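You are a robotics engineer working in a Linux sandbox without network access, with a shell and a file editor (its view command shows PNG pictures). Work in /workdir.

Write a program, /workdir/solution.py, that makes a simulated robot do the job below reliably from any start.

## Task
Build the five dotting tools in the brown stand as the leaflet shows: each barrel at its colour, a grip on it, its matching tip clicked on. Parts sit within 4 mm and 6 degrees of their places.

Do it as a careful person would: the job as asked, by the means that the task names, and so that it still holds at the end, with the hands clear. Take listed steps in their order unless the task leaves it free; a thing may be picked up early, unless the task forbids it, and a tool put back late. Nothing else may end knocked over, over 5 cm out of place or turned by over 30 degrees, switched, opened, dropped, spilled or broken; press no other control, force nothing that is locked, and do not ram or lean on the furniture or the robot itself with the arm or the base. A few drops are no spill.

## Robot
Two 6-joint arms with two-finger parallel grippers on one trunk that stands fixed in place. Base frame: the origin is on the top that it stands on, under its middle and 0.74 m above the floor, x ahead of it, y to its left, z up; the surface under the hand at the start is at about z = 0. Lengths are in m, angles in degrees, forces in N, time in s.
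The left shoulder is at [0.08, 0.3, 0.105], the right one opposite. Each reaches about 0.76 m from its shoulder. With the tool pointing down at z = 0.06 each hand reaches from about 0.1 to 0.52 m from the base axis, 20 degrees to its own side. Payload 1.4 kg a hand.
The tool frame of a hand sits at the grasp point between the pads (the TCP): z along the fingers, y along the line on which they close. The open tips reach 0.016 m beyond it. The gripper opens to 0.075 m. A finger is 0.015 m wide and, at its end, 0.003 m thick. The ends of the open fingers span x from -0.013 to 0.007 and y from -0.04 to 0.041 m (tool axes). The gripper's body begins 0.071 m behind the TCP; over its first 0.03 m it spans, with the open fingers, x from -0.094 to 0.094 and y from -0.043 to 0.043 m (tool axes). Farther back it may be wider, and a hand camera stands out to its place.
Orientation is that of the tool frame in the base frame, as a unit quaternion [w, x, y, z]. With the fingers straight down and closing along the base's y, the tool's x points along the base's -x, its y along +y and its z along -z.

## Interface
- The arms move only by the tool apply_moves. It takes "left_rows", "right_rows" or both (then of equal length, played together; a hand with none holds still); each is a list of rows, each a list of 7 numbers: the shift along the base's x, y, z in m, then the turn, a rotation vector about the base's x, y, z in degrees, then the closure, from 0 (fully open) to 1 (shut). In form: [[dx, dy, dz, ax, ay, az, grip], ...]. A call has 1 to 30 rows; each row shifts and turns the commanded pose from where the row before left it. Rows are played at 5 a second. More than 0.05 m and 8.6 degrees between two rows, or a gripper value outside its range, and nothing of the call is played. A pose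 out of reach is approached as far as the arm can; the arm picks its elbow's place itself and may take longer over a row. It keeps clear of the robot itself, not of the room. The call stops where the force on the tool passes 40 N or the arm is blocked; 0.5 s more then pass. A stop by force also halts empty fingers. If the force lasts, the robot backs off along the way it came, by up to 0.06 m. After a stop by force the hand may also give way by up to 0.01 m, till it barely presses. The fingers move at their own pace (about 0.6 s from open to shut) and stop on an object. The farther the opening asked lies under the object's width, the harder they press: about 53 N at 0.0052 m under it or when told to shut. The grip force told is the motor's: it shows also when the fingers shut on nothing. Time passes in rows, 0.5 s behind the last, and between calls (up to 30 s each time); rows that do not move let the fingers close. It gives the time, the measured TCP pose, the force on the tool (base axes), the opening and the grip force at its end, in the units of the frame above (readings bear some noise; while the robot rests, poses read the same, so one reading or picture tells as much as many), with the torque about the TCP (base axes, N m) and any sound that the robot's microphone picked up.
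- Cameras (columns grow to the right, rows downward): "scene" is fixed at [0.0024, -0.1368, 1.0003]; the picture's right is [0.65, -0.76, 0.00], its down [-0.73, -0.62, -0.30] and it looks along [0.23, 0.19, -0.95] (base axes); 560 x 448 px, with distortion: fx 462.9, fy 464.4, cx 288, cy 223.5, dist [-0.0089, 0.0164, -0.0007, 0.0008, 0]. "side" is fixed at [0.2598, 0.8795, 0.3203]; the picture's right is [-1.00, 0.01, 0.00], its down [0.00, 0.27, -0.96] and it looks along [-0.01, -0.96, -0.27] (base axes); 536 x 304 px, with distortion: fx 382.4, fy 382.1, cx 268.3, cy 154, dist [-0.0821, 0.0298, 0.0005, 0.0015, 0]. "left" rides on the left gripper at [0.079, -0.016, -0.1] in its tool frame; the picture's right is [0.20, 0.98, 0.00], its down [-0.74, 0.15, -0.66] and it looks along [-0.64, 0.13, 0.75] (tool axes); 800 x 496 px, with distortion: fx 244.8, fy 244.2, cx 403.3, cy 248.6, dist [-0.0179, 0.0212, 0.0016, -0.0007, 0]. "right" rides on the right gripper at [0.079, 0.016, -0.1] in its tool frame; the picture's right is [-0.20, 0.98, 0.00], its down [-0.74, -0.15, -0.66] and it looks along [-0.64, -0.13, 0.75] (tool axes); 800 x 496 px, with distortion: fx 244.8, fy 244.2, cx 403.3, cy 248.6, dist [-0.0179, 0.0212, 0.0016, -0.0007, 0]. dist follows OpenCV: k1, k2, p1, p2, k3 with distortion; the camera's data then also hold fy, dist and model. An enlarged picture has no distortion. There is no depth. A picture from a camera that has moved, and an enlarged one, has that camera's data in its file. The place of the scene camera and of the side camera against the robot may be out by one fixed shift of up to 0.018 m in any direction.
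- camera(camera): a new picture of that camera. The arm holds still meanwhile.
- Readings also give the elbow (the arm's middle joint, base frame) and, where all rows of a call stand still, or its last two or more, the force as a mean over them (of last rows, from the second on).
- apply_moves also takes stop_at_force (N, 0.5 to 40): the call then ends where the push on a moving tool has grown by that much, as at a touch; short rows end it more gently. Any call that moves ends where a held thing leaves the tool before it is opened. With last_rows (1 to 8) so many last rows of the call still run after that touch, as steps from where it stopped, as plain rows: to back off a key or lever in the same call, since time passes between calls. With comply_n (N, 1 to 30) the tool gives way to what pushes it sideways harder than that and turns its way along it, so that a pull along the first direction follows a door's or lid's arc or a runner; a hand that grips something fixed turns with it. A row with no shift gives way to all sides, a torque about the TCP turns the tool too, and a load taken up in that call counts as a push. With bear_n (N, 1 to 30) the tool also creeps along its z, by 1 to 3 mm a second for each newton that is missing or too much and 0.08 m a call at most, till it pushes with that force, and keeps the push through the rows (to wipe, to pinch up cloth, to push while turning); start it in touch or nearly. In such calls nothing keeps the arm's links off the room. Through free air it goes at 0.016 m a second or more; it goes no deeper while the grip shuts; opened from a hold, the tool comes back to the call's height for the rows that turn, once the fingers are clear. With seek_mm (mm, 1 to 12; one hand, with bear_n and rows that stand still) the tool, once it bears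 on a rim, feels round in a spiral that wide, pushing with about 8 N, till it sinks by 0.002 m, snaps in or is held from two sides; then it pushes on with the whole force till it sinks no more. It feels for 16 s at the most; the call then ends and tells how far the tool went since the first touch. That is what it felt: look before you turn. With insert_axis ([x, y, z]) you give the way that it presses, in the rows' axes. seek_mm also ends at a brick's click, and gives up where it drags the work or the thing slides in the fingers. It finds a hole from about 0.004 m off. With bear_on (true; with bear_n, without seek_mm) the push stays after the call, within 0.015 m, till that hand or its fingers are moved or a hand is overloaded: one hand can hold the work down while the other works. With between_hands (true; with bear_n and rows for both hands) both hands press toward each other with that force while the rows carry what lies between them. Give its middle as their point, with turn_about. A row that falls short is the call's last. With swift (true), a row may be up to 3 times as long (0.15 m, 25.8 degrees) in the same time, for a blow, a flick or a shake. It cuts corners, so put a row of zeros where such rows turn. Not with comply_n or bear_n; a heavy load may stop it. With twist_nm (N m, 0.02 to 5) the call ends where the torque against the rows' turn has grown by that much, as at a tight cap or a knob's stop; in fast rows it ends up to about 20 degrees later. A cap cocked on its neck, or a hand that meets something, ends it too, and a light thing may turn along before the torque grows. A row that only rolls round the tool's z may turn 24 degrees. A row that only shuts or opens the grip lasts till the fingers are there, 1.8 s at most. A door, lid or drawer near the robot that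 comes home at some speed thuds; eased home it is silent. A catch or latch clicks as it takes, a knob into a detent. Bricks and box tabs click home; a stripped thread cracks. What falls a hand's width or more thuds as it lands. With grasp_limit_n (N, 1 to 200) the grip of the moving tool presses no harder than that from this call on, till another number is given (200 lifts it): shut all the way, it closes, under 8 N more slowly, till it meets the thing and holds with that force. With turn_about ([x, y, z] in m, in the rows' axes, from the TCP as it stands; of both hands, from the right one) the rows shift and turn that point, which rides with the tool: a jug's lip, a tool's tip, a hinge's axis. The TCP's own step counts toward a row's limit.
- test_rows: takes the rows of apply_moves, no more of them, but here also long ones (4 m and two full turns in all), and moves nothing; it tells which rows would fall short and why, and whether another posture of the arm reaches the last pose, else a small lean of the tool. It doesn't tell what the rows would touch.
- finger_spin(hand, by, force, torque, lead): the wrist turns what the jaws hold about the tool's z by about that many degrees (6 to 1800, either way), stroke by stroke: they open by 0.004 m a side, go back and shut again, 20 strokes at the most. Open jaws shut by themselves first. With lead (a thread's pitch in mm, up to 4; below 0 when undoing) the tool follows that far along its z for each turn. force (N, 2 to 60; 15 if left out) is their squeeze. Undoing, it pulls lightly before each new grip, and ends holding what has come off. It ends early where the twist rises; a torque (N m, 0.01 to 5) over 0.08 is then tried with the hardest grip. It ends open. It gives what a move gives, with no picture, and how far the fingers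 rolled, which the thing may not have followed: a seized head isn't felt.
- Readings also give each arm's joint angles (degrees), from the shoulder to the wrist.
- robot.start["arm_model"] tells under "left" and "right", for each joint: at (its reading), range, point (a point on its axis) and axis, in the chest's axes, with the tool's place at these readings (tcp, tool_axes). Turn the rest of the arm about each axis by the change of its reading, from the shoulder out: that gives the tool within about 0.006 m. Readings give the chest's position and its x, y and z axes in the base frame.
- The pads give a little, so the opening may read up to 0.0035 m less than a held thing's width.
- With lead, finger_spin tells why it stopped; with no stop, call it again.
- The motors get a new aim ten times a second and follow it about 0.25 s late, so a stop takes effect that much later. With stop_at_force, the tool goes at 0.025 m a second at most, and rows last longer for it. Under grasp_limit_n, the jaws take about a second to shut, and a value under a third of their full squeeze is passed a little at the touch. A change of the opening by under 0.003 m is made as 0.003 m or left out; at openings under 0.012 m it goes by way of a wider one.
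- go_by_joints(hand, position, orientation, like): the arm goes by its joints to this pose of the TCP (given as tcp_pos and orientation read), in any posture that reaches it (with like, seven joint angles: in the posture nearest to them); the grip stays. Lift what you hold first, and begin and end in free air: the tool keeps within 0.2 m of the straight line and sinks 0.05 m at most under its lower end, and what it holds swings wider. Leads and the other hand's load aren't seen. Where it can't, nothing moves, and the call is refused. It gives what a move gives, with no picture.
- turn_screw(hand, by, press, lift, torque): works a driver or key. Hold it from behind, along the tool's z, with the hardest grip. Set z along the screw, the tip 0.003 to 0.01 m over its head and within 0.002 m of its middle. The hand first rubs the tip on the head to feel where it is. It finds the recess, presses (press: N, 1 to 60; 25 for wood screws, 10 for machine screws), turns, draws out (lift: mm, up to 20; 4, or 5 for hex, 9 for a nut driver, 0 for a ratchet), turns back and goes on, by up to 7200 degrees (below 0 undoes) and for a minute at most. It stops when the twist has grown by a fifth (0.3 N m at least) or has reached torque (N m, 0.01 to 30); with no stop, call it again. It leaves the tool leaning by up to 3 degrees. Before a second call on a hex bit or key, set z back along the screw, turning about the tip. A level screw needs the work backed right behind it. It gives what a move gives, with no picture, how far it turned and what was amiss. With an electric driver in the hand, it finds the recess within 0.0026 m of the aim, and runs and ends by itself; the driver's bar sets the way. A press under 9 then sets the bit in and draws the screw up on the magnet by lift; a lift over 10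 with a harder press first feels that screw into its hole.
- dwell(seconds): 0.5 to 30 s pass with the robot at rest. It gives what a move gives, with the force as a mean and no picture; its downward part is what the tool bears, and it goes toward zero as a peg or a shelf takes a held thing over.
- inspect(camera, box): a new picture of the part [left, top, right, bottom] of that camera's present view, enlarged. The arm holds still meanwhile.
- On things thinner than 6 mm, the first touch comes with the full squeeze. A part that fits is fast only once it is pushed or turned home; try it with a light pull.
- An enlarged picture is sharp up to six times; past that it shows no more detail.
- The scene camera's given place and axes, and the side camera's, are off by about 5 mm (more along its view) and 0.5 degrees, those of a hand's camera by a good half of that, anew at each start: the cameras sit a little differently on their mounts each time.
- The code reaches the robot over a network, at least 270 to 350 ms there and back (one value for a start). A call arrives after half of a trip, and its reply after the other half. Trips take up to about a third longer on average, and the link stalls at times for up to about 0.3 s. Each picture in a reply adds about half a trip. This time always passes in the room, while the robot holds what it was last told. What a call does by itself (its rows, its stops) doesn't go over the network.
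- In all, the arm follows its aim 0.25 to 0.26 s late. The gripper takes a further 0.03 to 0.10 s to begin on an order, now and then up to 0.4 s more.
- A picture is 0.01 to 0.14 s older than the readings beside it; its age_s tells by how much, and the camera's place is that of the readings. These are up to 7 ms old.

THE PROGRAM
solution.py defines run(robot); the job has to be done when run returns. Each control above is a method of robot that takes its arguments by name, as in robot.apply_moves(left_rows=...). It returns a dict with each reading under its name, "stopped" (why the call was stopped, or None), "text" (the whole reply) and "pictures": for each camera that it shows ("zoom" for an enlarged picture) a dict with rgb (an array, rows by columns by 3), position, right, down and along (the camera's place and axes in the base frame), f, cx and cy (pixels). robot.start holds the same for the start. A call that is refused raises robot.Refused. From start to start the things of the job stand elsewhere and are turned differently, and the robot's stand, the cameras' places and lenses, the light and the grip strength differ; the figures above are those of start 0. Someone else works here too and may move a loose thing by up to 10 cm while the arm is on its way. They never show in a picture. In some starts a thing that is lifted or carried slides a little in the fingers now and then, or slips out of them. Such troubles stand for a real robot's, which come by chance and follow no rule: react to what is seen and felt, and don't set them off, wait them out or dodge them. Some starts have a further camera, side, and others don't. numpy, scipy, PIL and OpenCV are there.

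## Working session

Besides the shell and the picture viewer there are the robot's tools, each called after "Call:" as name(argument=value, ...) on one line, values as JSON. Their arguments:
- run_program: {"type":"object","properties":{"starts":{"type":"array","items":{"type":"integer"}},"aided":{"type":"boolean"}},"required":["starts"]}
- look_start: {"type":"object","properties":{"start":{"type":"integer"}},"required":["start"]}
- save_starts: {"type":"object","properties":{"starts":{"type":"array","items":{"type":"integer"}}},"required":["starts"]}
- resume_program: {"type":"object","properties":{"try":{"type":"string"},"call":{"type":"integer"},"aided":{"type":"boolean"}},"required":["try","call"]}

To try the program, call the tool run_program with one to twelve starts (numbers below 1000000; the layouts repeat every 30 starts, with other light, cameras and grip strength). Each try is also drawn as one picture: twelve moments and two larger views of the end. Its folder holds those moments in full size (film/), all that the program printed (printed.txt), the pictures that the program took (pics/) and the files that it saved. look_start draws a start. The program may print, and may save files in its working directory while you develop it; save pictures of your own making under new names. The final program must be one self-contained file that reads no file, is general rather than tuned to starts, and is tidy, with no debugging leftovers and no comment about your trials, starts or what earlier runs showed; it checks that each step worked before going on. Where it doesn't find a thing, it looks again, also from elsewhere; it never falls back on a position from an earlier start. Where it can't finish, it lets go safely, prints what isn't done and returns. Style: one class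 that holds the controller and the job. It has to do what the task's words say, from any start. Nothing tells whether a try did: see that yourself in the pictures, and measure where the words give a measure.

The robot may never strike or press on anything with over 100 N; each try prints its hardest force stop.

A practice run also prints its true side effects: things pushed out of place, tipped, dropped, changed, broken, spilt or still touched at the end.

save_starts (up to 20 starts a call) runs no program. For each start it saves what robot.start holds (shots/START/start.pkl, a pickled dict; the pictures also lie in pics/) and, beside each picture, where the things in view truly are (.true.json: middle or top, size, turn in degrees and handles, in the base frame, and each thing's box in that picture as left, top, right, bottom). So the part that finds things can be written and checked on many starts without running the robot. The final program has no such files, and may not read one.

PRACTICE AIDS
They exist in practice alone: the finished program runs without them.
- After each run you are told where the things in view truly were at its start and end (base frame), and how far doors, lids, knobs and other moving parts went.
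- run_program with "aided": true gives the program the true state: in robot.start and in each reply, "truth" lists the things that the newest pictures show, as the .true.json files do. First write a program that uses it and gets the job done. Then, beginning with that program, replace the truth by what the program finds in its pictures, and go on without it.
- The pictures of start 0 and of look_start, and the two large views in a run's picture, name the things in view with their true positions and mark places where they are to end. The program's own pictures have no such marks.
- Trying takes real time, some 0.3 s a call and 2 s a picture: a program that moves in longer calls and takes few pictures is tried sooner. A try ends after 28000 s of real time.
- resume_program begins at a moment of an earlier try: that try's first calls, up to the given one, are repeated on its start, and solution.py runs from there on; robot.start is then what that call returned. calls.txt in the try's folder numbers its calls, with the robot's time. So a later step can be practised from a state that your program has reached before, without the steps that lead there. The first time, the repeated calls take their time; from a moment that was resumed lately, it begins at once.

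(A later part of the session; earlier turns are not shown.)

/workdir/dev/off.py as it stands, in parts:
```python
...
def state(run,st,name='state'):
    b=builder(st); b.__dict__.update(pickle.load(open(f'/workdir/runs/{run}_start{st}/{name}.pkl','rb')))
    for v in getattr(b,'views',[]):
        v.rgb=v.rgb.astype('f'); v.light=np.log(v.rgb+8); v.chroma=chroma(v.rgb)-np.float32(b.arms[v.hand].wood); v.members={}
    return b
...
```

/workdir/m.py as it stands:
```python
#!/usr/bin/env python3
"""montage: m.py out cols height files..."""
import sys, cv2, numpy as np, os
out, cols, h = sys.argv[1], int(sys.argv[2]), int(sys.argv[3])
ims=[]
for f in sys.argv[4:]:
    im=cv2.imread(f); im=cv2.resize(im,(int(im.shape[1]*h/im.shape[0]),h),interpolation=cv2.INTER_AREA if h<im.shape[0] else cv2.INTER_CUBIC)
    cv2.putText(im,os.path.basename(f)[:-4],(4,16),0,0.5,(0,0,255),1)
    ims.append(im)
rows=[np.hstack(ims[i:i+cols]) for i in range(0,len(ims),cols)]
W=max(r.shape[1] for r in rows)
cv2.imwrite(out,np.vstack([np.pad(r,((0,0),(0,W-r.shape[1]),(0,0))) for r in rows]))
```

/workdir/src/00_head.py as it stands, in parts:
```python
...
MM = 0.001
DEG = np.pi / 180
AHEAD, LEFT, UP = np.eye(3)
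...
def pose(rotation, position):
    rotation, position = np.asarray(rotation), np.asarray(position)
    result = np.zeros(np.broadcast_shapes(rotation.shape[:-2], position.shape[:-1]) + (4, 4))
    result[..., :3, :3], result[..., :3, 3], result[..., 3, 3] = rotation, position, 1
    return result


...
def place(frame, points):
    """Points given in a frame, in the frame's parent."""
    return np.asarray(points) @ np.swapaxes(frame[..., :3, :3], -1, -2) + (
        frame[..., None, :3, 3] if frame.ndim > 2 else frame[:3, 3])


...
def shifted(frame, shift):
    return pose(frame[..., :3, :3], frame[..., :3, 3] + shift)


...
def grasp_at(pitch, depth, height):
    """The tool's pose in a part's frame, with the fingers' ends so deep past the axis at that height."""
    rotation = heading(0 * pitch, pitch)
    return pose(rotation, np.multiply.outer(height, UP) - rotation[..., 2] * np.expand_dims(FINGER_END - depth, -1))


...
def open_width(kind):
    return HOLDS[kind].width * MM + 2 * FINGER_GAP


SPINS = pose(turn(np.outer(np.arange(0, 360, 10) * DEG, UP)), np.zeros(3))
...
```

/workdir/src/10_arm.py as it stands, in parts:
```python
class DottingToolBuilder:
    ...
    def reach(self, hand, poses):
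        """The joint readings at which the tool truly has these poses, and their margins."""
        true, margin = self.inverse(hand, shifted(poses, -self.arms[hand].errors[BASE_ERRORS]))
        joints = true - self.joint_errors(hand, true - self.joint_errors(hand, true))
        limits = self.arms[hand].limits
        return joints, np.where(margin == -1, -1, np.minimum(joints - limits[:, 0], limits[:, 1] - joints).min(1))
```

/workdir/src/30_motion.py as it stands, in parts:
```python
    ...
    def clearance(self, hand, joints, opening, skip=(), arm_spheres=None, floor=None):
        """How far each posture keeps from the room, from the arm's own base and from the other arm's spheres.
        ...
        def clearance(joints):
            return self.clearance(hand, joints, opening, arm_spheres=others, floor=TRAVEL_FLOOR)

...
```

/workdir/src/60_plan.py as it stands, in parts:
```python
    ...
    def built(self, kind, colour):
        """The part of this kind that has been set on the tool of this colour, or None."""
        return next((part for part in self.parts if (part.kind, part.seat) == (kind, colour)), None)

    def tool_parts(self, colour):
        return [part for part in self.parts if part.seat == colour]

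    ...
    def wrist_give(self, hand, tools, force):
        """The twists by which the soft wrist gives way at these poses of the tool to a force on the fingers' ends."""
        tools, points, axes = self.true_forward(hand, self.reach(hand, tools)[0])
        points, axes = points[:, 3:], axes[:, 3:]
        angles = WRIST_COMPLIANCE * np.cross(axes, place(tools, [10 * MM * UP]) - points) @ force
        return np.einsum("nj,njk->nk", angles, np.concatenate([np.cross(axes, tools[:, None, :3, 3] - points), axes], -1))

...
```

View /workdir/runs/017_start1/film.png

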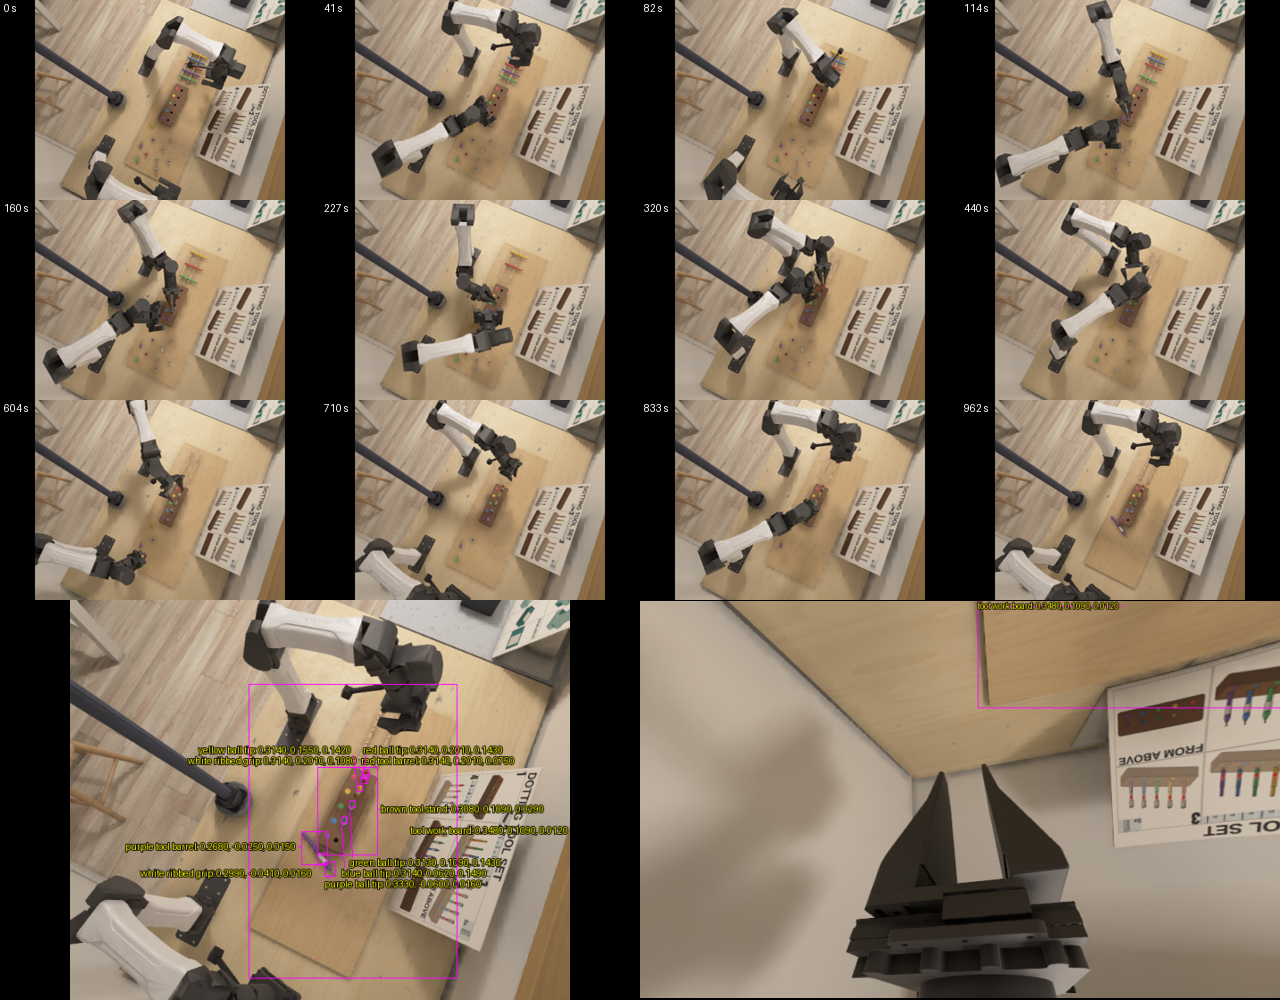

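```bash
cd /workdir && for s in 0 1 2; do ls -l --time-style=full-iso runs/017_start$s/fit001.jpg runs/017_start$s/notes.txt runs/017_start$s/film.png | awk '{print $7,$9}'; done; du -sh runs/017_start0; df -h /workdir | tail -1; awk '/TAKE right purple tip/{f=1} f{print; n++} n>48{exit}' runs/017_start1/notes.txt | cut -c1-230
```

```text
00:00:00.000000000 runs/017_start0/film.png
11:22:14.529944212 runs/017_start0/fit001.jpg
11:52:37.642020183 runs/017_start0/notes.txt
00:00:00.000000000 runs/017_start1/film.png
11:22:18.272641369 runs/017_start1/fit001.jpg
11:47:55.286008274 runs/017_start1/notes.txt
00:00:00.000000000 runs/017_start2/film.png
11:22:17.296554880 runs/017_start2/fit001.jpg
11:46:12.564324973 runs/017_start2/notes.txt
176M	runs/017_start0
/dev/vda        252G  2.9G   79G   4% /
TAKE right purple tip [ 234.27 -170.16   15.46] [-0.21  0.95 -0.21] cost 0.75 grasp pitch 77 direct
  #598 t=881.4 r n=1 d=[0. 0. 0.] w=[0. 0. 0.] g=0.65  p [272.8 -61.2 109.9] F [1.4, 0.4, 0.2] o 0.0258 0.0  
  #599 t=883.5 r n=6 d=[ -33.  -109.9  -25. ] w=[  3.1   1.9 -36.7] g=0.65  p [ 240.7 -170.3   85.6] F [1.2, 1.8, 0.9] o 0.0258 0.1  
  detect pic 600 put:1.00
  #601 t=887.1 r n=3 d=[ -0.8   0.4 -35.7] w=[ 0.2 -0.3 -1. ] g=0.65 {'stop_at_force': 15} p [ 239.2 -170.5   50.7] F [-0.1, -0.3, 0.2] o 0.0258 0.0  
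    fit133 pics [602] ['tip'] support [[1.0]] [-0.02  0.54  0.91] [0.54 0.12 0.29] 0.1s
  #603 t=889.5 r n=3 d=[  0.6   1.1 -19.7] w=[0.9 0.1 0.2] g=0.65 {'stop_at_force': 12} p [ 240.3 -169.1   31.1] F [-0.5, -0.1, 0.4] o 0.0258 0.0  
  #604 t=890.8 r n=1 d=[0. 0. 0.] w=[0. 0. 0.] g=1.00  p [ 240.3 -169.    30.8] F [-0.1, 1.0, 0.7] o 0.0128 50.1  
  #605 t=892.6 r n=4 d=[-0.  -0.1 54.9] w=[ 0. -0.  0.] g=1.00  p [ 240.  -169.4   84.9] F [0.6, -0.4, -1.7] o 0.0128 50.5  
    fit134 pics [606] ['tip'] support [[0.88]] [-0.17 -0.32 -0.35] [ 1.55  0.29 -0.25] 0.1s
  in hand: pitch 75.5 depth 4.0 (4.0) height 11.1 (10.5)
ADVANCE tip purple call 606
  #607 t=898.3 r n=19 d=[ 73.8 177.6  73.3] w=[106.9  -7.1 -26.6] g=1.00  p [312.8   8.2 157. ] F [1.2, 1.7, 0.7] o 0.0128 50.1  
  #608 t=901.1 l n=9 d=[  45.4 -224.3  -60.4] w=[ -2.9 -14.8 -26.3] g=0.00  p [376.9 105.  152.9] F [-0.7, 0.3, -1.0] o 0.075 0.0  
    fit135 pics [609, 610] ['tip', 'barrel'] support [[0.58, 0.83], [0.95, 0.93]] [0.16 0.11 0.31] [-0.02 -0.08  0.02] | [0.21 0.32 0.66] [ 0.08  0.25 -0.  ] | [ 0.29 -1.26  0.28] [ 0.01  0.37 -0.  ] 0.4s
  >> off [-1.94  1.6  24.69] tilt [ 0.01 -0.21] seat [315.81  17.34 123.51] [ 0.38 -0.  ] sup [[0.58, 0.83], [0.95, 0.93]] sd [0.48 0.46 0.19]
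  #611 t=904.1 r n=2 d=[  1.8  -1.5 -15.2] w=[-0.2  0.   0. ] g=1.00  p [315.3   6.5 142.2] F [0.2, 0.1, 0.4] o 0.0128 50.1  
    fit136 pics [612, 613] ['tip', 'barrel'] support [[0.44, 0.78], [0.9, 0.93]] [0.13 0.3  0.51] [-0.01 -0.1   0.04] | [ 0.19 -0.16 -0.2 ] [ 0.08 -0.06 -0.02] | [-0.62  0.11  0.1 ] [-0.03  0.37  0.  ] 0.3s
  >> off [ 0.87 -0.51 10.  ] tilt [ 0.07 -0.25] seat [315.91  17.51 123.34] [0.38 0.04] sup [[0.44, 0.78], [0.9, 0.93]] sd [0.42 0.41 0.24]
    fit137 pics [614, 615] ['tip', 'barrel'] support [[0.46, 0.75], [0.89, 0.94]] [0.13 0.41 0.58] [-0.03 -0.08  0.05] | [ 0.26 -0.19 -0.18] [ 0.06 -0.02 -0.02] | [-0.57  0.18  0.35] [-0.    0.36 -0.  ] 0.4s
  >> off [ 0.9  -0.55  9.78] tilt [ 0.12 -0.21] seat [315.95  17.52 123.59] [0.37 0.01] sup [[0.46, 0.75], [0.89, 0.94]] sd [0.51 0.49 0.29]
  #616 t=908.4 r n=1 d=[-0.9  0.6 -0.2] w=[-0.2 -0.1  0. ] g=1.00  p [314.4   6.7 141.8] F [-0.3, 0.3, 0.5] o 0.0128 49.9  
    fit138 pics [617, 618] ['tip', 'barrel'] support [[0.46, 0.78], [0.84, 0.9]] [-1.02  1.12  0.69] [ 0.02 -0.04 -0.04] | [-0.1   0.21  0.38] [-0.01 -0.02  0.01] | [-2.37  0.89  0.31] [-0.06  0.4   0.  ] 0.4s
  >> off [ 1.55 -1.2   9.79] tilt [-0.26  0.05] seat [314.36  18.53 123.55] [0.42 0.07] sup [[0.46, 0.78], [0.84, 0.9]] sd [0.42 0.41 0.23]
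  #619 t=911.1 r n=1 d=[-1.5  1.2 -0.2] w=[ 0.   0.3 -0. ] g=1.00  p [313.1   8.4 141.3] F [0.5, -0.4, -1.8] o 0.0128 50.0  
    fit139 pics [620, 621] ['tip', 'barrel'] support [[0.48, 0.83], [0.84, 0.96]] [-0.98  0.93  0.56] [ 0.03 -0.03 -0.05] | [ 0.04 -0.41 -0.13] [ 0.18  0.19 -0.03] | [-0.7  -0.39  0.45] [-0.08  0.35 -0.  ] 0.4s
  >> off [0.28 0.32 8.96] tilt [0.01 0.02] seat [314.35  18.29 123.69] [0.36 0.09] sup [[0.48, 0.83], [0.84, 0.96]] sd [0.45 0.45 0.3 ]
  #622 t=914.2 r n=3 d=[ 0.   0.  -6.5] w=[-0.  0. -0.] g=1.00  p [313.6  10.1 139.3] F [-1.2, 0.6, 1.5] o 0.0128 50.1  
  #623 t=915.7 r n=3 d=[ -5.9  -7.3 -21. ] w=[-4.2  3.4  0. ] g=1.00  p [314.    9.6 136.2] F [-0.5, -0.2, 6.3] o 0.0128 50.3  
    fit140 pics [624, 625] ['tip', 'barrel'] support [[0.38, 0.82], [0.82, 0.76]] [-0.5  -0.09 -0.73] [ 0.2  -0.04 -0.08] | [0.03 0.15 0.04] [ 0.28 -0.33  0.01] | [ 0.15 -1.36 -0.01] [-1.48  0.55 -0.  ] 0.4s
  >> off [-0.04  0.23  4.39] tilt [-0.17 -1.87] seat [315.55  19.66 123.19] [0.57 1.49] sup [[0.38, 0.82], [0.82, 0.76]] sd [0.54 0.54 0.37]
    fit141 pics [626, 627] ['tip', 'barrel'] support [[0.36, 0.91], [0.79, 0.79]] [-0.23  0.22 -0.55] [ 0.19 -0.06 -0.02] | [0.43 0.51 0.27] [ 0.14 -0.2   0.  ] | [ 0.66 -0.95 -0.  ] [-1.44  0.5  -0.  ] 0.4s
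  >> off [-0.05  0.27  4.61] tilt [ 0.01 -1.68] seat [315.96  19.98 123.2 ] [0.51 1.45] sup [[0.36, 0.91], [0.79, 0.79]] sd [0.59 0.59 0.4 ]
  #628 t=920.6 r n=3 d=[ 5.9  7.3 21. ] w=[ 4.2 -3.4 -0. ] g=1.00  p [313.1   9.  138.1] F [-1.4, -1.1, -1.7] o 0.0128 49.7  
SETBACK the tip and its seat on the purple tool were not made out
  #629 t=922.3 r n=4 d=[-0.1 -0.1 55.2] w=[ 0. -0. -0.] g=1.00  p [312.3   8.8 189.3] F [-0.7, -1.9, -2.6] o 0.0128 49.8  
ADVANCE tip purple call 629
  #630 t=923.6 r n=2 d=[  0.4  -0.8 -31.9] w=[-0.1 -0.7  0.1] g=1.00  p [312.7   7.2 159.3] F [0.0, -0.2, 1.4] o 0.0128 49.9  
    fit142 pics [631, 632] ['tip', 'barrel'] support [[0.39, 0.33], [0.84, 0.27]] [-0.3   0.45  0.43] [-0.   -0.02 -0.  ] | [0.25 0.53 0.05] [ 0.17 -0.04  0.01] | [ 0.55 -0.79  0.  ] [-0.   -0.02  0.  ] 0.4s
  >> off [-0.31  0.45 27.45] tilt [ 0.09 -0.11] seat [314.9   17.52 123.24] [-0.01  0.01] sup [[0.39, 0.33], [0.84, 0.27]] sd [0.59 0.61 0.39]
    fit143 pics [633, 634] ['tip', 'barrel'] support [[0.27, 0.38], [0.84, 0.38]] [-0.09  0.6   0.04] [0.06 0.04 0.04] | [ 0.83  1.05 -1.36] [0.11 0.06 0.  ] | [ 1.12 -0.3  -0.  ] [-0.   -0.09  0.  ] 0.4s
  >> off [-0.16  0.49 26.05] tilt [ 0.26 -0.05] seat [315.36  18.   123.24] [-0.07  0.01] sup [[0.27, 0.38], [0.84, 0.38]] sd [0.71 0.69 0.47]
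SETBACK the tip and its seat on the purple tool were not made out
ADVANCE tip purple call 634
  #635 t=928.2 r n=2 d=[ 0.   0.8 -1.9] w=[ 0.1 -0.1 -0. ] g=1.00  p [312.6   8.2 155.4] F [-0.7, -0.3, -0.1] o 0.0128 50.6  
    fit144 pics [636, 637] ['tip', 'barrel'] support [[0.24, 0.3], [0.8, 0.32]] [-0.59  0.67  0.01] [ 0.07  0.06 -0.02] | [ 0.25  0.41 -0.58] [0.3  0.14 0.  ] | [ 0.25  0.21 -0.  ] [ 0.04  0.03 -0.  ] 0.3s
  >> off [-0.23  0.43 22.93] tilt [ 0.22 -0.2 ] seat [314.71  18.44 123.24] [ 0.04 -0.03] sup [[0.24, 0.3], [0.8, 0.32]] sd [0.67 0.65 0.46]
    fit145 pics [638, 639] ['tip', 'barrel'] support [[0.27, 0.38], [0.77, 0.41]] [-1.37  0.58 -1.62] [ 0.29  0.26 -0.12] | [-0.47 -0.46 -3.12] [0.16 0.11 0.  ] | [-0.54 -0.71  0.  ] [-0.01 -0.01  0.  ] 0.4s
  >> off [-0.08  0.37 20.39] tilt [ 0.23 -0.12] seat [313.85  17.61 123.24] [0.01 0.02] sup [[0.27, 0.38], [0.77, 0.41]] sd [0.67 0.66 0.38]
```

```bash
cd /workdir && python3 m.py v/a.png 1 400 runs/017_start1/fit136.jpg runs/017_start1/fit140.jpg runs/017_start1/fit133.jpg
```

```text
(no output)
```

View /workdir/v/a.png

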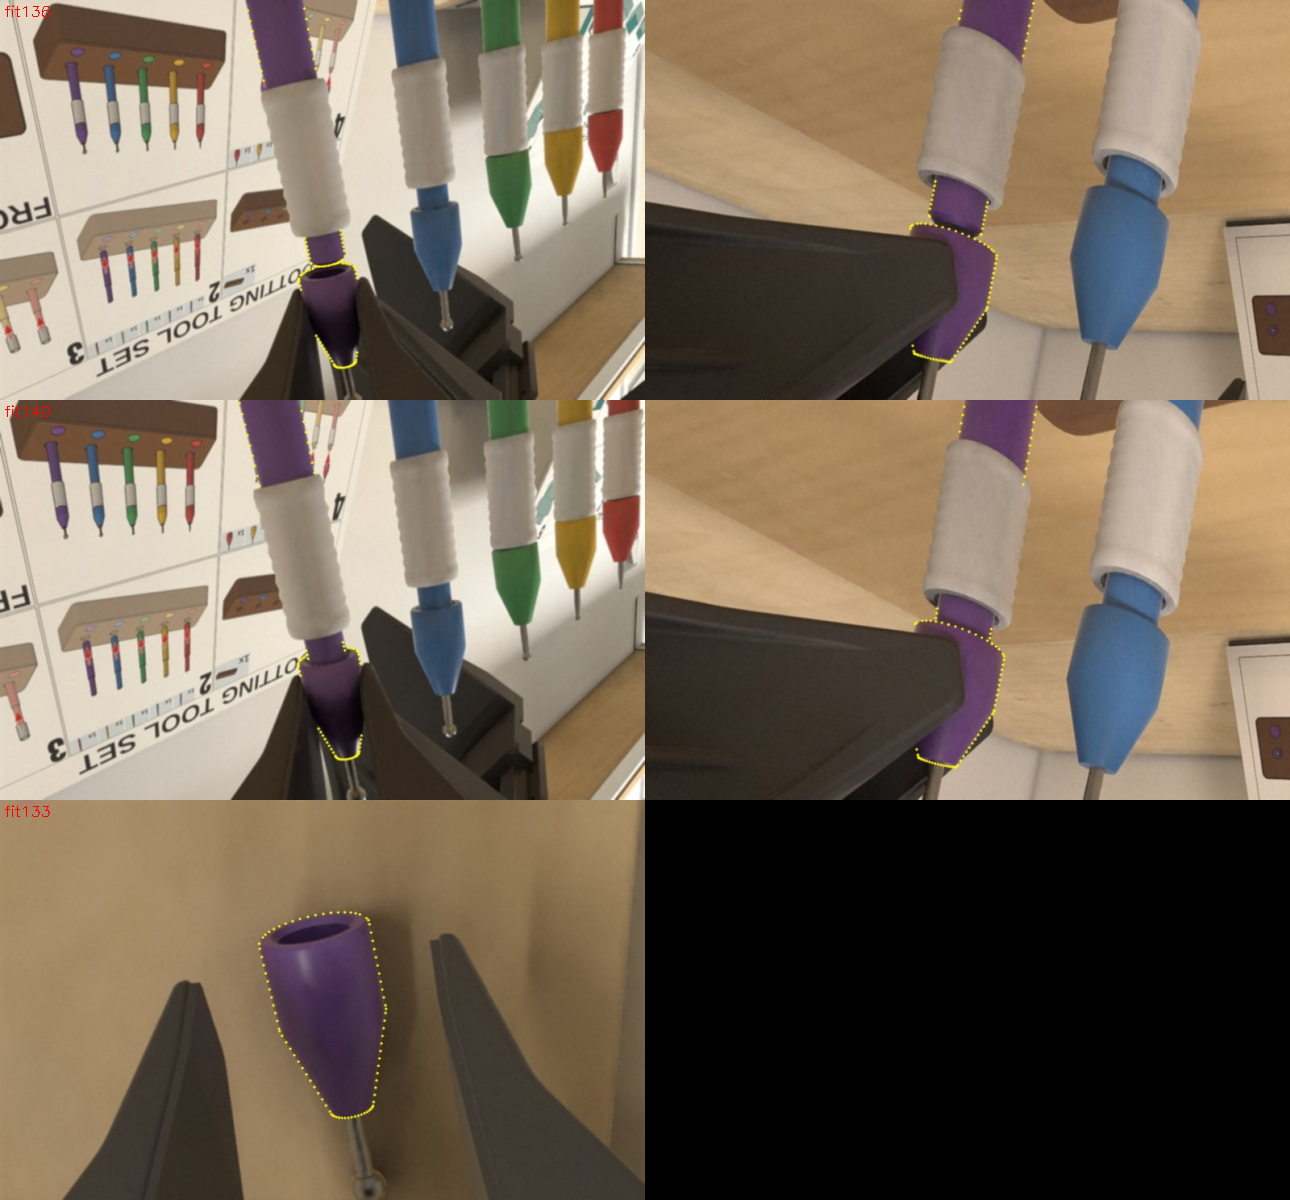

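```bash
cd /workdir && cat > dev/tl.sh <<'EOF'
#!/bin/bash
# tl.sh notes from-pattern lines : compact log
awk -v p="$2" -v N="$3" '$0 ~ p {f=1} f{ if ($0 !~ /^    fit/) {print; n++} } n>N{exit}' "$1" | sed -e 's/ sd \[.*//' -e 's/  */ /g' -e 's/\[ /[/g' -e "s/, 'insert_axis[^]]*\]//" | cut -c1-${4:-190}
EOF
chmod +x dev/tl.sh; dev/tl.sh runs/017_start0/notes.txt "TAKE right yellow tip" 100
```

```text
TAKE right yellow tip [212.58 -126.49 15.32] [0.55 -0.8 -0.21] cost 0.85 grasp pitch 77 direct
 #452 t=634.5 r n=1 d=[0. 0. 0.] w=[0. 0. 0.] g=0.65 p [303.2 78.9 184.1] F [0.5, -0.4, -0.5] o 0.0258 0.0 
 #453 t=639.9 r n=22 d=[-84.4 -208. -102. ] w=[1.6 121.1 -76.3] g=0.65 p [219.6 -129.1 81.9] F [-0.9, 0.3, -0.2] o 0.0258 0.0 
 detect pic 454 grt:1.00 blt:0.98 put:1.00 yet:0.99
 #455 t=643.3 r n=3 d=[-0.3 0.2 -35. ] w=[-0. 0.3 -0.5] g=0.65 {'stop_at_force': 15} p [217.2 -129.3 47.1] F [-0.1, 0.4, 0.5] o 0.0258 0.0 
 #457 t=645.6 r n=3 d=[3.7 1.3 -20.6] w=[1.5 1.3 3.5] g=0.65 {'stop_at_force': 12} p [220.5 -127.8 26.5] F [2.8, -0.9, 2.8] o 0.0258 0.0 
 #458 t=646.8 r n=1 d=[0. 0. 0.] w=[0. 0. 0.] g=1.00 p [220.7 -128.3 26.6] F [1.0, 0.6, 0.2] o 0.0127 52.9 
 #459 t=648.5 r n=4 d=[-0.7 -0.3 55.3] w=[0. -0. -0.] g=1.00 p [221.2 -127.8 80.2] F [-0.3, 0.2, -1.1] o 0.0127 52.4 
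 in hand: pitch 76.3 depth 2.8 (4.0) height 8.9 (10.5)
ADVANCE tip yellow call 460
 #461 t=654.6 r n=22 d=[89.9 224.1 86.8] w=[-7.2 -128.6 52.8] g=1.00 p [310.5 96.3 168.2] F [0.5, -1.0, -2.0] o 0.0127 53.6 
 #462 t=656.2 l n=1 d=[0. 0. 0.] w=[0. 0. 0.] g=0.00 p [315. 153.1 198.1] F [0.2, -0.1, -0.7] o 0.0749 0.1 
 #463 t=659.4 l n=11 d=[-29.6 -6. -3.8] w=[-43.4 -44.3 -21.8] g=0.00 p [285.5 146.7 194.5] F [0.1, -1.1, 1.2] o 0.0749 0.1 
 >> off [0.05 0.72 25.7 ] tilt [-1.02 -0.99] seat [318.73 105.38 123.25] [0.52 -0.31] sup [[0.73, 0.94], [0.96, 0.79]]
 #466 t=662.1 r n=2 d=[0.2 -0.2 -16. ] w=[-1. 1. 0.] g=1.00 p [311.3 96.2 151.8] F [-0.2, 0.2, 0.0] o 0.0127 53.6 
 >> off [-0.3 0.36 10.02] tilt [0.04 0.29] seat [320.22 105.22 122.89] [0.48 -0.3 ] sup [[0.41, 0.83], [0.78, 0.65]]
 >> off [-0.29 0.38 10.04] tilt [-0.02 0.05] seat [320.55 105.66 123.04] [0.48 -0.35] sup [[0.57, 0.87], [0.87, 0.53]]
 #471 t=666.4 r n=3 d=[0.1 0.1 -7.6] w=[-0. 0. 0.] g=1.00 p [312.4 97.4 149.9] F [-0.6, 0.2, 2.4] o 0.0127 53.0 
 #472 t=667.9 r n=3 d=[-5.1 -7.8 -21. ] w=[-4.5 3. -0.1] g=1.00 p [311.2 97.5 147. ] F [-0.6, -0.3, 5.0] o 0.0127 52.8 
 >> off [0.1 0.03 4.54] tilt [-1.4 -1.95] seat [320.03 107.18 123.07] [1.08 0.46] sup [[0.55, 0.95], [0.87, 1.0]]
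 #475 t=670.8 r n=3 d=[5.1 7.8 21. ] w=[4.5 -3. 0.1] g=1.00 p [312.1 97.6 149.1] F [1.5, 0.7, 0.5] o 0.0127 53.1 
 #476 t=672.0 r n=1 d=[0. 0. 0.] w=[0. 0. 0.] g=0.65 p [311.4 97. 146.5] F [-1.0, -0.9, -0.8] o 0.0258 0.1 
 #477 t=673.7 r n=4 d=[-0.6 -0.9 55.4] w=[0. -0. 0.] g=0.65 p [311.2 95.7 199. ] F [0.4, -1.1, -0.7] o 0.0258 0.0 
 >> off [0. -0.05 6.12] tilt [-1.43 -2.25] seat [319.3 105.53 123.09] [0.22 0.01] sup [[0.92, 0.92], [0.92, 0.96]]
ADVANCE tip yellow call 479
 #480 t=676.6 l n=1 d=[0. 0. 0.] w=[0. 0. 0.] g=0.65 p [286.1 146.9 195. ] F [-0.6, -0.8, -0.6] o 0.0259 0.0 
 #481 t=681.4 r n=19 d=[20.4 -426. 23. ] w=[-16.8 45.6 -56.9] g=0.65 p [330.9 -330.6 222.7] F [-1.0, 0.9, -0.4] o 0.0258 0.1 
 #482 t=684.3 l n=10 d=[29.2 -39.1 10.9] w=[44.8 41.3 11.2] g=0.65 p [314.6 108. 206.6] F [-1.3, 1.2, -1.3] o 0.0259 0.0 
 #483 t=685.8 r n=1 d=[0. 0. 0.] w=[0. 0. 0.] g=0.00 p [331. -330.7 222.8] F [-0.6, 0.0, 0.1] o 0.0743 0.0 
 #484 t=689.5 r n=14 d=[-24.7 361.4 -60. ] w=[15.6 -32.2 52.3] g=0.00 p [306.3 30.9 162.8] F [0.1, -0.3, 0.5] o 0.0743 0.1 
 >> off [-0. -0.01 4.67] tilt [-1.6 -1.89] seat [318.12 103.92 123.08] [0.56 -0.05] sup [[0.8, 0.69], [0.99, 0.93]]
 #487 t=692.4 l n=3 d=[-0. -2. -41.8] w=[0.4 0.2 0.4] g=0.65 p [314.3 105.3 164.1] F [1.6, -1.6, 1.4] o 0.0259 0.0 
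 #488 t=693.9 l n=3 d=[0.5 0.4 -14.2] w=[-0.2 -0.4 -0. ] g=0.65 p [314.7 105.8 150. ] F [1.9, -1.4, 0.4] o 0.0259 0.1 
 #489 t=695.2 l n=1 d=[0. 0. 0.] w=[0. 0. 0.] g=1.00 p [315.2 106.4 150.5] F [-1.6, 0.9, 0.7] o 0.0127 53.5 
 >> off [0.03 0.09 5.53] tilt [-0.76 -1.2 ] seat [318.6 104.54 123.08] [0.63 -0. ] sup [[0.79, 0.89], [0.86, 1.0]]
 #492 t=697.6 l n=1 d=[0.2 0.3 0. ] w=[-1.2 0.8 -0. ] g=1.00 p [315.6 107.3 150.2] F [-0.2, -0.6, 0.8] o 0.0127 53.5 
 #493 t=699.4 l n=4 d=[0. 0. 0.] w=[0. 0. 0.] g=1.00 {'bear_n': 14} p [317.4 105.9 147.4] F [1.0, -0.5, 12.5] o 0.0127 53.1 
 #494 t=701.0 l n=4 d=[0. 0. 0.] w=[0. 0. 0.] g=1.00 {'bear_n': 22} p [318.2 104.9 144.1] F [-1.4, 0.7, 17.1] o 0.0127 52.6 
 #495 t=702.7 l n=4 d=[0. 0. 0.] w=[0. 0. 0.] g=1.00 {'bear_n': 30} p [317.9 105.4 138.4] F [-0.4, 1.0, 24.0] o 0.0127 53.0 {'heard': 'snap'}
 #496 t=704.4 l n=4 d=[0. 0. 0.] w=[0. 0. 0.] g=1.00 {'bear_n': 1} p [318.3 104.6 143.1] F [-1.6, 0.8, 3.5] o 0.0127 53.1 
 #497 t=706.0 l n=1 d=[0. 0. 0.] w=[0. 0. 0.] g=0.65 p [318.3 104.7 143.2] F [0.9, 0.1, 0.0] o 0.0258 0.1 
 #498 t=707.7 l n=4 d=[-0.7 0.5 54.8] w=[0. 0. 0.] g=0.65 p [315. 106.8 195.5] F [-1.9, 0.8, -1.6] o 0.0258 0.1 
 >> off [0.35 -0.15 -1.59] tilt [-2.55 1.48] seat [318.44 104.02 123.09] [0.4 0.04] sup [[0.89, 0.95], [0.99, 0.9]]
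ADVANCE tip yellow call 500
 #501 t=710.5 l n=2 d=[-0.3 -0.4 2.9] w=[1.2 -0.2 -0.2] g=0.65 p [315. 106.3 198.8] F [-2.8, 1.9, -3.5] o 0.0258 0.1 
 >> off [0.34 -0.18 -1.67] tilt [-2.64 1.46] seat [318.17 104. 123.09] [0.39 0.05] sup [[0.93, 0.96], [1.0, 0.9]]
 #504 t=713.4 l n=3 d=[-0.1 -0.3 -40.3] w=[0.1 -0.2 0.1] g=0.65 p [314.4 105.8 158.1] F [1.4, -1.3, 1.4] o 0.0258 0.0 
 #505 t=714.9 l n=3 d=[0.7 0.1 -14.6] w=[-0.3 -0.3 0.1] g=0.65 p [314.7 105.9 143.9] F [0.3, -1.6, 1.1] o 0.0258 0.1 
 #506 t=716.2 l n=1 d=[0. 0. 0.] w=[0. 0. 0.] g=1.00 p [314.3 106.3 143.5] F [1.6, -1.4, 0.8] o 0.0127 52.8 
 >> off [0.08 -0.13 -1.23] tilt [-1.87 1.02] seat [318.14 104.43 123.09] [0.24 -0.06] sup [[0.93, 1.0], [0.36, 1.0]]
 >> off [0.06 -0.17 -1.09] tilt [-1.95 1.23] seat [318.02 104.5 123.09] [0.25 -0.07] sup [[0.91, 1.0], [0.6, 1.0]]
 #511 t=720.1 l n=1 d=[0.5 -0.2 0.2] w=[1.3 1.9 -0. ] g=1.00 p [316.6 104.3 143.6] F [-2.7, 2.4, -0.4] o 0.0127 53.8 
 #512 t=721.8 l n=4 d=[0. 0. 0.] w=[0. 0. 0.] g=1.00 {'bear_n': 14} p [316. 104.9 142.1] F [0.6, -0.9, 14.5] o 0.0127 53.0 
 #513 t=723.5 l n=4 d=[0. 0. 0.] w=[0. 0. 0.] g=1.00 {'bear_n': 22} p [315.4 105.4 141.1] F [0.2, -0.5, 21.6] o 0.0127 53.1 
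 #514 t=725.1 l n=4 d=[0. 0. 0.] w=[0. 0. 0.] g=1.00 {'bear_n': 30} p [315.2 105.9 137.4] F [-0.3, -0.2, 26.0] o 0.0127 53.1 
 #515 t=726.8 l n=4 d=[0. 0. 0.] w=[0. 0. 0.] g=1.00 {'bear_n': 1} p [316.8 104.6 142.5] F [-1.1, 0.7, 4.8] o 0.0127 52.6 
 #516 t=728.9 l n=1 d=[0. 0. 0.] w=[0. 0. 0.] g=0.65 p [316.9 104.6 143.6] F [-0.1, 0.9, 0.3] o 0.0258 0.0 
 #517 t=730.6 l n=4 d=[-0.7 0.5 54.8] w=[0. 0. 0.] g=0.65 p [314.4 106.2 195.4] F [-0.9, 0.9, -0.8] o 0.0258 0.0 
 >> off [0.4 -0.2 -1.82] tilt [-2.54 1.61] seat [318.31 104.03 123.09] [0.39 0.04] sup [[0.93, 1.0], [1.0, 0.9]]
ADVANCE tip yellow call 519
 #520 t=733.3 l n=2 d=[0.2 0.2 2.8] w=[-1.2 -1.5 -0.1] g=0.65 p [315.3 106.7 197.1] F [1.7, -2.9, 2.6] o 0.0258 0.0 
 >> off [0.36 -0.22 -1.76] tilt [-2.46 1.59] seat [318.74 104.58 123.08] [0.41 0.12] sup [[0.93, 1.0], [1.0, 0.95]]
 #523 t=736.5 l n=3 d=[0.2 -0.2 -38.7] w=[-0.1 -0.4 -0.3] g=0.65 p [314.7 105.8 159.2] F [2.6, -1.0, 1.8] o 0.0258 0.0 
 #524 t=738.2 l n=4 d=[1. 0.6 -15.7] w=[0.1 -0.1 -0.3] g=0.65 p [315.4 106.9 143.4] F [2.6, -0.7, 1.9] o 0.0258 0.1 
 #525 t=739.4 l n=1 d=[0. 0. 0.] w=[0. 0. 0.] g=1.00 p [315.4 107.1 143.6] F [0.9, -1.7, 1.9] o 0.0127 52.6 
 >> off [0.26 0.06 -1.37] tilt [-1.65 1.28] seat [318.6 105.04 123.09] [0.26 -0.01] sup [[0.93, 0.94], [0.45, 1.0]]
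 #528 t=742.1 l n=1 d=[0.2 -0.4 0.1] w=[1.3 1.6 -0. ] g=1.00 p [317.3 105.5 143.3] F [-3.0, 1.7, 0.0] o 0.0127 53.0 
 #529 t=743.8 l n=4 d=[0. 0. 0.] w=[0. 0. 0.] g=1.00 {'bear_n': 14} p [316.2 105.6 142. ] F [0.5, -0.1, 12.5] o 0.0127 53.1 
 #530 t=745.4 l n=4 d=[0. 0. 0.] w=[0. 0. 0.] g=1.00 {'bear_n': 22} p [316.1 106.1 141.2] F [0.2, -0.3, 21.8] o 0.0127 52.6 
 #531 t=747.1 l n=4 d=[0. 0. 0.] w=[0. 0. 0.] g=1.00 {'bear_n': 30} p [315.6 106.2 137.7] F [0.1, 0.7, 25.5] o 0.0127 53.1 
 #532 t=748.7 l n=4 d=[0. 0. 0.] w=[0. 0. 0.] g=1.00 {'bear_n': 1} p [317.4 105. 142.6] F [-1.8, 0.6, 4.6] o 0.0127 53.0 
 #533 t=750.9 l n=1 d=[0. 0. 0.] w=[0. 0. 0.] g=0.65 p [317.6 105. 143.3] F [-0.1, 0.4, -0.5] o 0.0258 0.0 
 #534 t=752.6 l n=4 d=[-0.7 0.5 54.8] w=[0. 0. 0.] g=0.65 p [314.9 107.4 194.4] F [-1.8, 1.4, -2.1] o 0.0258 0.0 
 >> off [0.35 -0.13 -2.05] tilt [-2.1 1.38] seat [318.4 104.34 123.09] [0.35 -0. ] sup [[0.93, 0.96], [1.0, 0.9]]
ADVANCE tip yellow call 536
 #537 t=755.4 l n=2 d=[-0.2 -0.7 3.6] w=[-1. -1.3 0.4] g=0.65 p [314.9 106.2 197.9] F [2.7, -1.5, 1.6] o 0.0258 0.0 
 >> off [0.32 -0.2 -1.62] tilt [-2.13 1.42] seat [318.64 104.3 123.08] [0.42 0.12] sup [[0.92, 1.0], [1.0, 0.9]]
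 #540 t=758.4 l n=3 d=[0.5 0.1 -39.4] w=[-0.3 -0.2 0. ] g=0.65 p [315.7 106.6 159.3] F [0.6, -1.1, 1.4] o 0.0258 0.0 
 #541 t=760.0 l n=4 d=[-0.1 -0.5 -15.7] w=[-0.1 0.1 -0.2] g=0.65 p [315.2 106.1 142.9] F [1.9, -1.2, 0.5] o 0.0258 0.0 
 #542 t=761.3 l n=1 d=[0. 0. 0.] w=[0. 0. 0.] g=1.00 p [315.1 106.3 143.4] F [-0.7, -0.1, 0.2] o 0.0127 52.8 
 >> off [0.28 -0.05 -0.91] tilt [-2.02 1.36] seat [318.54 104.25 123.09] [0.25 -0.02] sup [[0.9, 1.0], [0.67, 1.0]]
 #545 t=763.9 l n=1 d=[0.3 -0.3 0.2] w=[1.4 2. -0. ] g=1.00 p [317. 104.4 143.7] F [-2.2, 1.6, -0.1] o 0.0127 52.6 
 #546 t=765.6 l n=4 d=[0. 0. 0.] w=[0. 0. 0.] g=1.00 {'bear_n': 14} p [316.4 105.3 141.4] F [1.5, -0.8, 15.8] o 0.0127 53.4 
 #547 t=767.2 l n=4 d=[0. 0. 0.] w=[0. 0. 0.] g=1.00 {'bear_n': 22} p [316. 105.8 140.8] F [0.8, 0.1, 22.3] o 0.0127 52.6 
 #548 t=768.9 l n=4 d=[0. 0. 0.] w=[0. 0. 0.] g=1.00 {'bear_n': 30} p [315.2 106.1 137.1] F [-0.2, 0.8, 26.4] o 0.0127 52.8 
 #549 t=770.6 l n=4 d=[0. 0. 0.] w=[0. 0. 0.] g=1.00 {'bear_n': 1} p [316.9 104.5 142.6] F [-2.5, 3.4, 3.4] o 0.0127 52.6 
 #550 t=772.3 l n=1 d=[0. 0. 0.] w=[0. 0. 0.] g=0.65 p [316.9 104.8 142.5] F [0.7, -0.7, 0.0] o 0.0258 0.1 
 #551 t=774.0 l n=4 d=[-0.7 0.5 54.8] w=[0. 0. 0.] g=0.65 p [314.7 106.6 195.5] F [-1.3, 0.5, -2.1] o 0.0258 0.0 
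 >> off [0.3 -0.12 -1.96] tilt [-1.39 1.08] seat [319.06 104.46 123.08] [0.4 0.06] sup [[0.93, 1.0], [1.0, 0.95]]
ADVANCE tip yellow call 553
 #554 t=776.8 l n=2 d=[0.7 0.2 2.6] w=[-1. -1.7 -0.1] g=0.65 p [315.2 106. 196.9] F [2.3, -0.8, 2.4] o 0.0258 0.1 
 >> off [0.3 -0.17 -1.69] tilt [-1.63 1.15] seat [318.97 104.31 123.09] [0.43 0.09] sup [[0.9, 0.96], [1.0, 0.9]]
 #557 t=779.8 l n=3 d=[0.6 0.3 -38.4] w=[-0.2 -0.6 -0. ] g=0.65 p [316.4 106.4 159.2] F [1.8, -1.0, 1.3] o 0.0258 0.0 
 #558 t=781.5 l n=4 d=[-0.5 -0.3 -15.7] w=[-0.1 0.1 -0.2] g=0.65 p [316. 106.1 144.2] F [-0.1, -0.6, 0.8] o 0.0258 0.1 
 #559 t=782.8 l n=1 d=[0. 0. 0.] w=[0. 0. 0.] g=1.00 p [315.7 106.8 143.7] F [1.1, -1.0, 0.3] o 0.0127 53.4 
 >> off [0.48 0.14 -1.03] tilt [-1.67 1.41] seat [318.76 104.94 123.09] [0.39 0.11] sup [[0.92, 0.94], [0.62, 1.0]]
 #562 t=785.3 l n=1 d=[-0. -0.6 0.1] w=[1.4 1.7 -0. ] g=1.00 p [317.3 104.4 143.9] F [-2.6, 0.2, 0.5] o 0.0127 53.1 
 #563 t=787.0 l n=4 d=[0. 0. 0.] w=[0. 0. 0.] g=1.00 {'bear_n': 14} p [316.6 104.7 141.8] F [1.0, -0.2, 14.9] o 0.0127 53.1 
 #564 t=788.6 l n=4 d=[0. 0. 0.] w=[0. 0. 0.] g=1.00 {'bear_n': 22} p [316.6 105.3 141.1] F [-0.2, -0.1, 21.5] o 0.0127 53.3 
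 #565 t=790.3 l n=4 d=[0. 0. 0.] w=[0. 0. 0.] g=1.00 {'bear_n': 30} p [315.6 105.8 137.5] F [-0.2, 0.6, 26.3] o 0.0127 52.7 
 #566 t=792.0 l n=4 d=[0. 0. 0.] w=[0. 0. 0.] g=1.00 {'bear_n': 1} p [317.2 104. 142.7] F [-1.3, 1.2, 4.7] o 0.0127 53.0 
```

```bash
cd /workdir && ls runs/017_start0/st6*.pkl runs/017_start1/st58*; cat > dev/p3.py <<'EOF'
exec(open('/workdir/dev/off.py').read())
b=state('017',0,'st684')
for h in b.arms: print(h,(b.arms[h].limits/DEG).round().tolist(), b.arms[h].at/DEG)
part=b.built('tip','blue')
upright = pose(np.eye(3), place(part.pose, 5*MM*UP))
for pitch in (0,7,11,14,18,25):
  tools=upright@SPINS@grasp_at(pitch*DEG,0.,0.)
  for hand in b.arms:
    bends=np.linalg.norm(b.wrist_give(hand,tools,25*UP)[:,3:],axis=1)/DEG
    m=[b.reach(hand,shifted(tools,r*MM*UP)) for r in (0,40,55)]
    cl=b.clearance(hand,m[0][0],open_width('tip'),b.tool_parts('blue'))
    ok=np.flatnonzero((m[0][1]>0)&(cl>0))
    print(pitch,hand,' '.join(f'{k*10}:b{bends[k]:.1f} m{m[0][1][k]/DEG:.0f}/{m[1][1][k]/DEG:.0f}/{m[2][1][k]/DEG:.0f} c{cl[k]*1000:.0f} |' for k in ok))
EOF
python3 dev/p3.py
```

```text
runs/017_start0/st619.pkl
runs/017_start0/st639.pkl
runs/017_start0/st653.pkl
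runs/017_start0/st661.pkl
runs/017_start0/st684.pkl
runs/017_start0/st687.pkl
runs/017_start0/st688.pkl
runs/017_start0/st689.pkl
runs/017_start0/st690.pkl
runs/017_start0/st691.pkl
runs/017_start1/st588.pkl
left [[-148.0, 173.0], [-88.0, 118.0], [2.0, 175.0], [-88.0, 88.0], [2.0, 178.0], [-118.0, 118.0]] [ 0.29 24.93 72.47 82.53 89.87  0.36]
right [[-148.0, 173.0], [-88.0, 118.0], [2.0, 175.0], [-88.0, 88.0], [2.0, 178.0], [-118.0, 118.0]] [ 0.26 24.93 72.74 82.24 89.85  0.38]
0 left 40:b6.4 m0/-11/-17 c11 | 50:b6.4 m1/-10/-15 c7 | 60:b6.4 m2/-9/-13 c6 | 70:b6.4 m3/-8/-12 c7 | 190:b6.4 m3/-7/-12 c20 | 200:b6.4 m2/-8/-13 c21 | 210:b6.4 m2/-9/-14 c22 | 220:b6.4 m1/-11/-16 c23 |
0 right 170:b6.4 m1/-10/-16 c20 | 290:b6.4 m1/-10/-16 c26 |
7 left 0:b2.7 m4/-9/-15 c19 | 10:b2.9 m3/-9/-15 c20 | 20:b3.0 m2/-10/-16 c18 | 30:b3.2 m1/-11/-16 c16 | 40:b3.2 m0/-11/-17 c12 | 230:b3.2 m1/-11/-16 c24 | 240:b3.1 m2/-10/-16 c26 | 250:b2.9 m3/-9/-15 c29 | 260:b2.8 m3/-9/-15 c31 | 270:b2.5 m4/-8/-15 c34 | 280:b2.3 m4/-8/-15 c31 | 290:b2.1 m5/-8/-14 c28 | 300:b2.0 m5/-8/-14 c26 | 310:b1.9 m5/-7/-14 c24 | 320:b1.9 m5/-8/-14 c22 | 330:b2.1 m5/-8/-14 c21 | 340:b2.2 m5/-8/-15 c19 | 350:b2.4 m4/-8/-15 c19 |
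7 right 0:b2.7 m0/-15/-57 c19 | 10:b2.5 m1/-57/-57 c20 | 20:b2.3 m1/-57/-57 c18 | 30:b2.1 m1/-57/-57 c16 | 40:b2.0 m1/-57/-57 c12 | 50:b1.9 m1/-57/-57 c10 | 60:b2.0 m1/-57/-57 c11 | 70:b2.1 m1/-57/-57 c13 | 80:b2.3 m1/-57/-57 c17 | 90:b2.5 m1/-57/-57 c21 | 100:b2.7 m0/-15/-57 c17 |
11 left 0:b1.1 m8/-4/-9 c20 | 10:b1.2 m6/-5/-11 c20 | 20:b1.3 m4/-7/-13 c19 | 30:b1.4 m2/-9/-15 c16 | 40:b1.4 m0/-11/-17 c14 | 230:b1.4 m1/-10/-16 c22 | 240:b1.3 m3/-8/-14 c25 | 250:b1.3 m5/-6/-12 c28 | 260:b1.2 m7/-4/-10 c31 | 270:b1.0 m8/-3/-8 c33 | 280:b0.9 m10/-2/-7 c31 | 290:b0.8 m11/-1/-6 c28 | 300:b0.7 m11/0/-5 c25 | 310:b0.7 m12/0/-5 c23 | 320:b0.7 m11/0/-5 c20 | 330:b0.7 m11/-0/-5 c19 | 340:b0.9 m10/-1/-6 c18 | 350:b1.0 m9/-2/-7 c18 |
11 right 0:b1.1 m5/-8/-57 c20 | 10:b1.0 m6/-7/-14 c20 | 20:b0.9 m7/-6/-13 c19 | 30:b0.8 m8/-5/-12 c16 | 40:b0.7 m9/-4/-11 c14 | 50:b0.7 m9/-4/-11 c13 | 60:b0.7 m9/-4/-11 c13 | 70:b0.8 m8/-5/-12 c16 | 80:b0.9 m7/-6/-13 c19 | 90:b1.0 m6/-7/-14 c24 | 100:b1.1 m5/-8/-57 c20 | 110:b1.2 m3/-10/-57 c16 | 120:b1.3 m1/-12/-57 c14 | 340:b1.3 m1/-12/-57 c18 | 350:b1.2 m3/-10/-57 c18 |
14 left 0:b1.8 m11/-0/-5 c20 | 10:b1.4 m8/-3/-8 c21 | 20:b1.0 m6/-5/-11 c20 | 30:b0.5 m3/-8/-14 c17 | 230:b0.3 m2/-10/-15 c20 | 240:b0.8 m4/-7/-12 c23 | 250:b1.2 m7/-4/-9 c26 | 260:b1.6 m10/-1/-6 c30 | 270:b1.9 m12/1/-4 c33 | 280:b2.2 m14/3/-2 c30 | 290:b2.4 m15/4/-0 c27 | 300:b2.5 m16/5/1 c24 | 310:b2.6 m16/6/1 c21 | 320:b2.6 m16/5/1 c19 | 330:b2.5 m15/5/0 c17 | 340:b2.3 m14/4/-1 c17 | 350:b2.1 m13/2/-3 c18 |
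14 right 0:b1.7 m8/-4/-10 c20 | 10:b2.0 m10/-2/-8 c21 | 20:b2.3 m12/0/-6 c20 | 30:b2.4 m13/1/-4 c17 | 40:b2.6 m14/2/-3 c15 | 50:b2.6 m14/3/-3 c14 | 60:b2.6 m14/2/-3 c15 | 70:b2.4 m13/1/-4 c18 | 80:b2.3 m12/0/-6 c21 | 90:b2.0 m10/-2/-8 c25 | 100:b1.7 m8/-4/-10 c22 | 110:b1.3 m5/-7/-14 c18 | 120:b0.9 m2/-10/-17 c16 | 340:b0.9 m2/-10/-17 c17 | 350:b1.3 m5/-7/-14 c18 |
18 left 0:b3.7 m15/4/-0 c21 | 10:b3.1 m11/1/-4 c21 | 20:b2.5 m8/-3/-8 c20 | 30:b2.0 m4/-7/-13 c18 | 230:b1.9 m2/-10/-15 c18 | 240:b2.3 m6/-5/-10 c20 | 250:b2.8 m10/-1/-6 c24 | 260:b3.4 m13/3/-2 c27 | 270:b4.0 m16/6/2 c31 | 280:b4.4 m19/8/4 c28 | 290:b4.8 m21/10/6 c24 | 300:b5.0 m22/12/7 c21 | 310:b5.1 m22/12/8 c18 | 320:b5.1 m22/12/8 c16 | 330:b4.9 m21/11/7 c16 | 340:b4.6 m20/9/5 c16 | 350:b4.2 m17/7/3 c18 |
18 right 0:b3.6 m12/1/-4 c21 | 10:b4.1 m15/4/-1 c21 | 20:b4.5 m17/7/2 c20 | 30:b4.9 m19/9/4 c18 | 40:b5.1 m20/10/5 c17 | 50:b5.2 m21/10/6 c17 | 60:b5.1 m20/10/5 c18 | 70:b4.9 m19/9/4 c21 | 80:b4.5 m17/7/2 c24 | 90:b4.1 m15/4/-1 c28 | 100:b3.6 m12/1/-4 c24 | 110:b3.0 m8/-3/-9 c21 | 120:b2.4 m4/-8/-14 c18 | 130:b2.0 m0/-13/-20 c17 | 330:b2.0 m0/-13/-20 c16 | 340:b2.4 m4/-8/-14 c16 | 350:b3.0 m8/-3/-9 c18 |
25 left 0:b7.1 m21/11/7 c21 | 10:b6.3 m16/6/2 c22 | 20:b5.6 m11/0/-4 c21 | 30:b5.1 m5/-6/-11 c20 | 230:b5.0 m2/-9/-14 c13 | 240:b5.3 m8/-3/-7 c15 | 250:b5.9 m14/4/-1 c19 | 260:b6.7 m19/9/5 c22 | 270:b7.6 m24/14/10 c27 | 280:b8.3 m27/18/14 c23 | 290:b9.0 m30/20/17 c19 | 300:b9.4 m32/22/18 c16 | 310:b9.5 m33/23/19 c13 | 320:b9.5 m32/23/19 c12 | 330:b9.2 m31/21/18 c13 | 340:b8.6 m29/19/15 c15 | 350:b7.9 m25/16/12 c18 |
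25 right 0:b7.0 m19/8/4 c21 | 10:b7.8 m23/13/9 c22 | 20:b8.5 m27/17/13 c21 | 30:b9.1 m29/20/16 c20 | 40:b9.4 m31/21/17 c20 | 50:b9.6 m32/22/18 c21 | 60:b9.4 m31/21/17 c23 | 70:b9.1 m30/20/16 c26 | 80:b8.5 m27/17/13 c29 | 90:b7.8 m23/13/9 c32 | 100:b7.0 m19/9/4 c29 | 110:b6.2 m13/3/-2 c26 | 120:b5.5 m7/-4/-9 c23 | 130:b5.1 m1/-11/-18 c21 | 330:b5.1 m1/-11/-18 c13 | 340:b5.5 m7/-4/-9 c15 | 350:b6.1 m13/3/-2 c18 |
```

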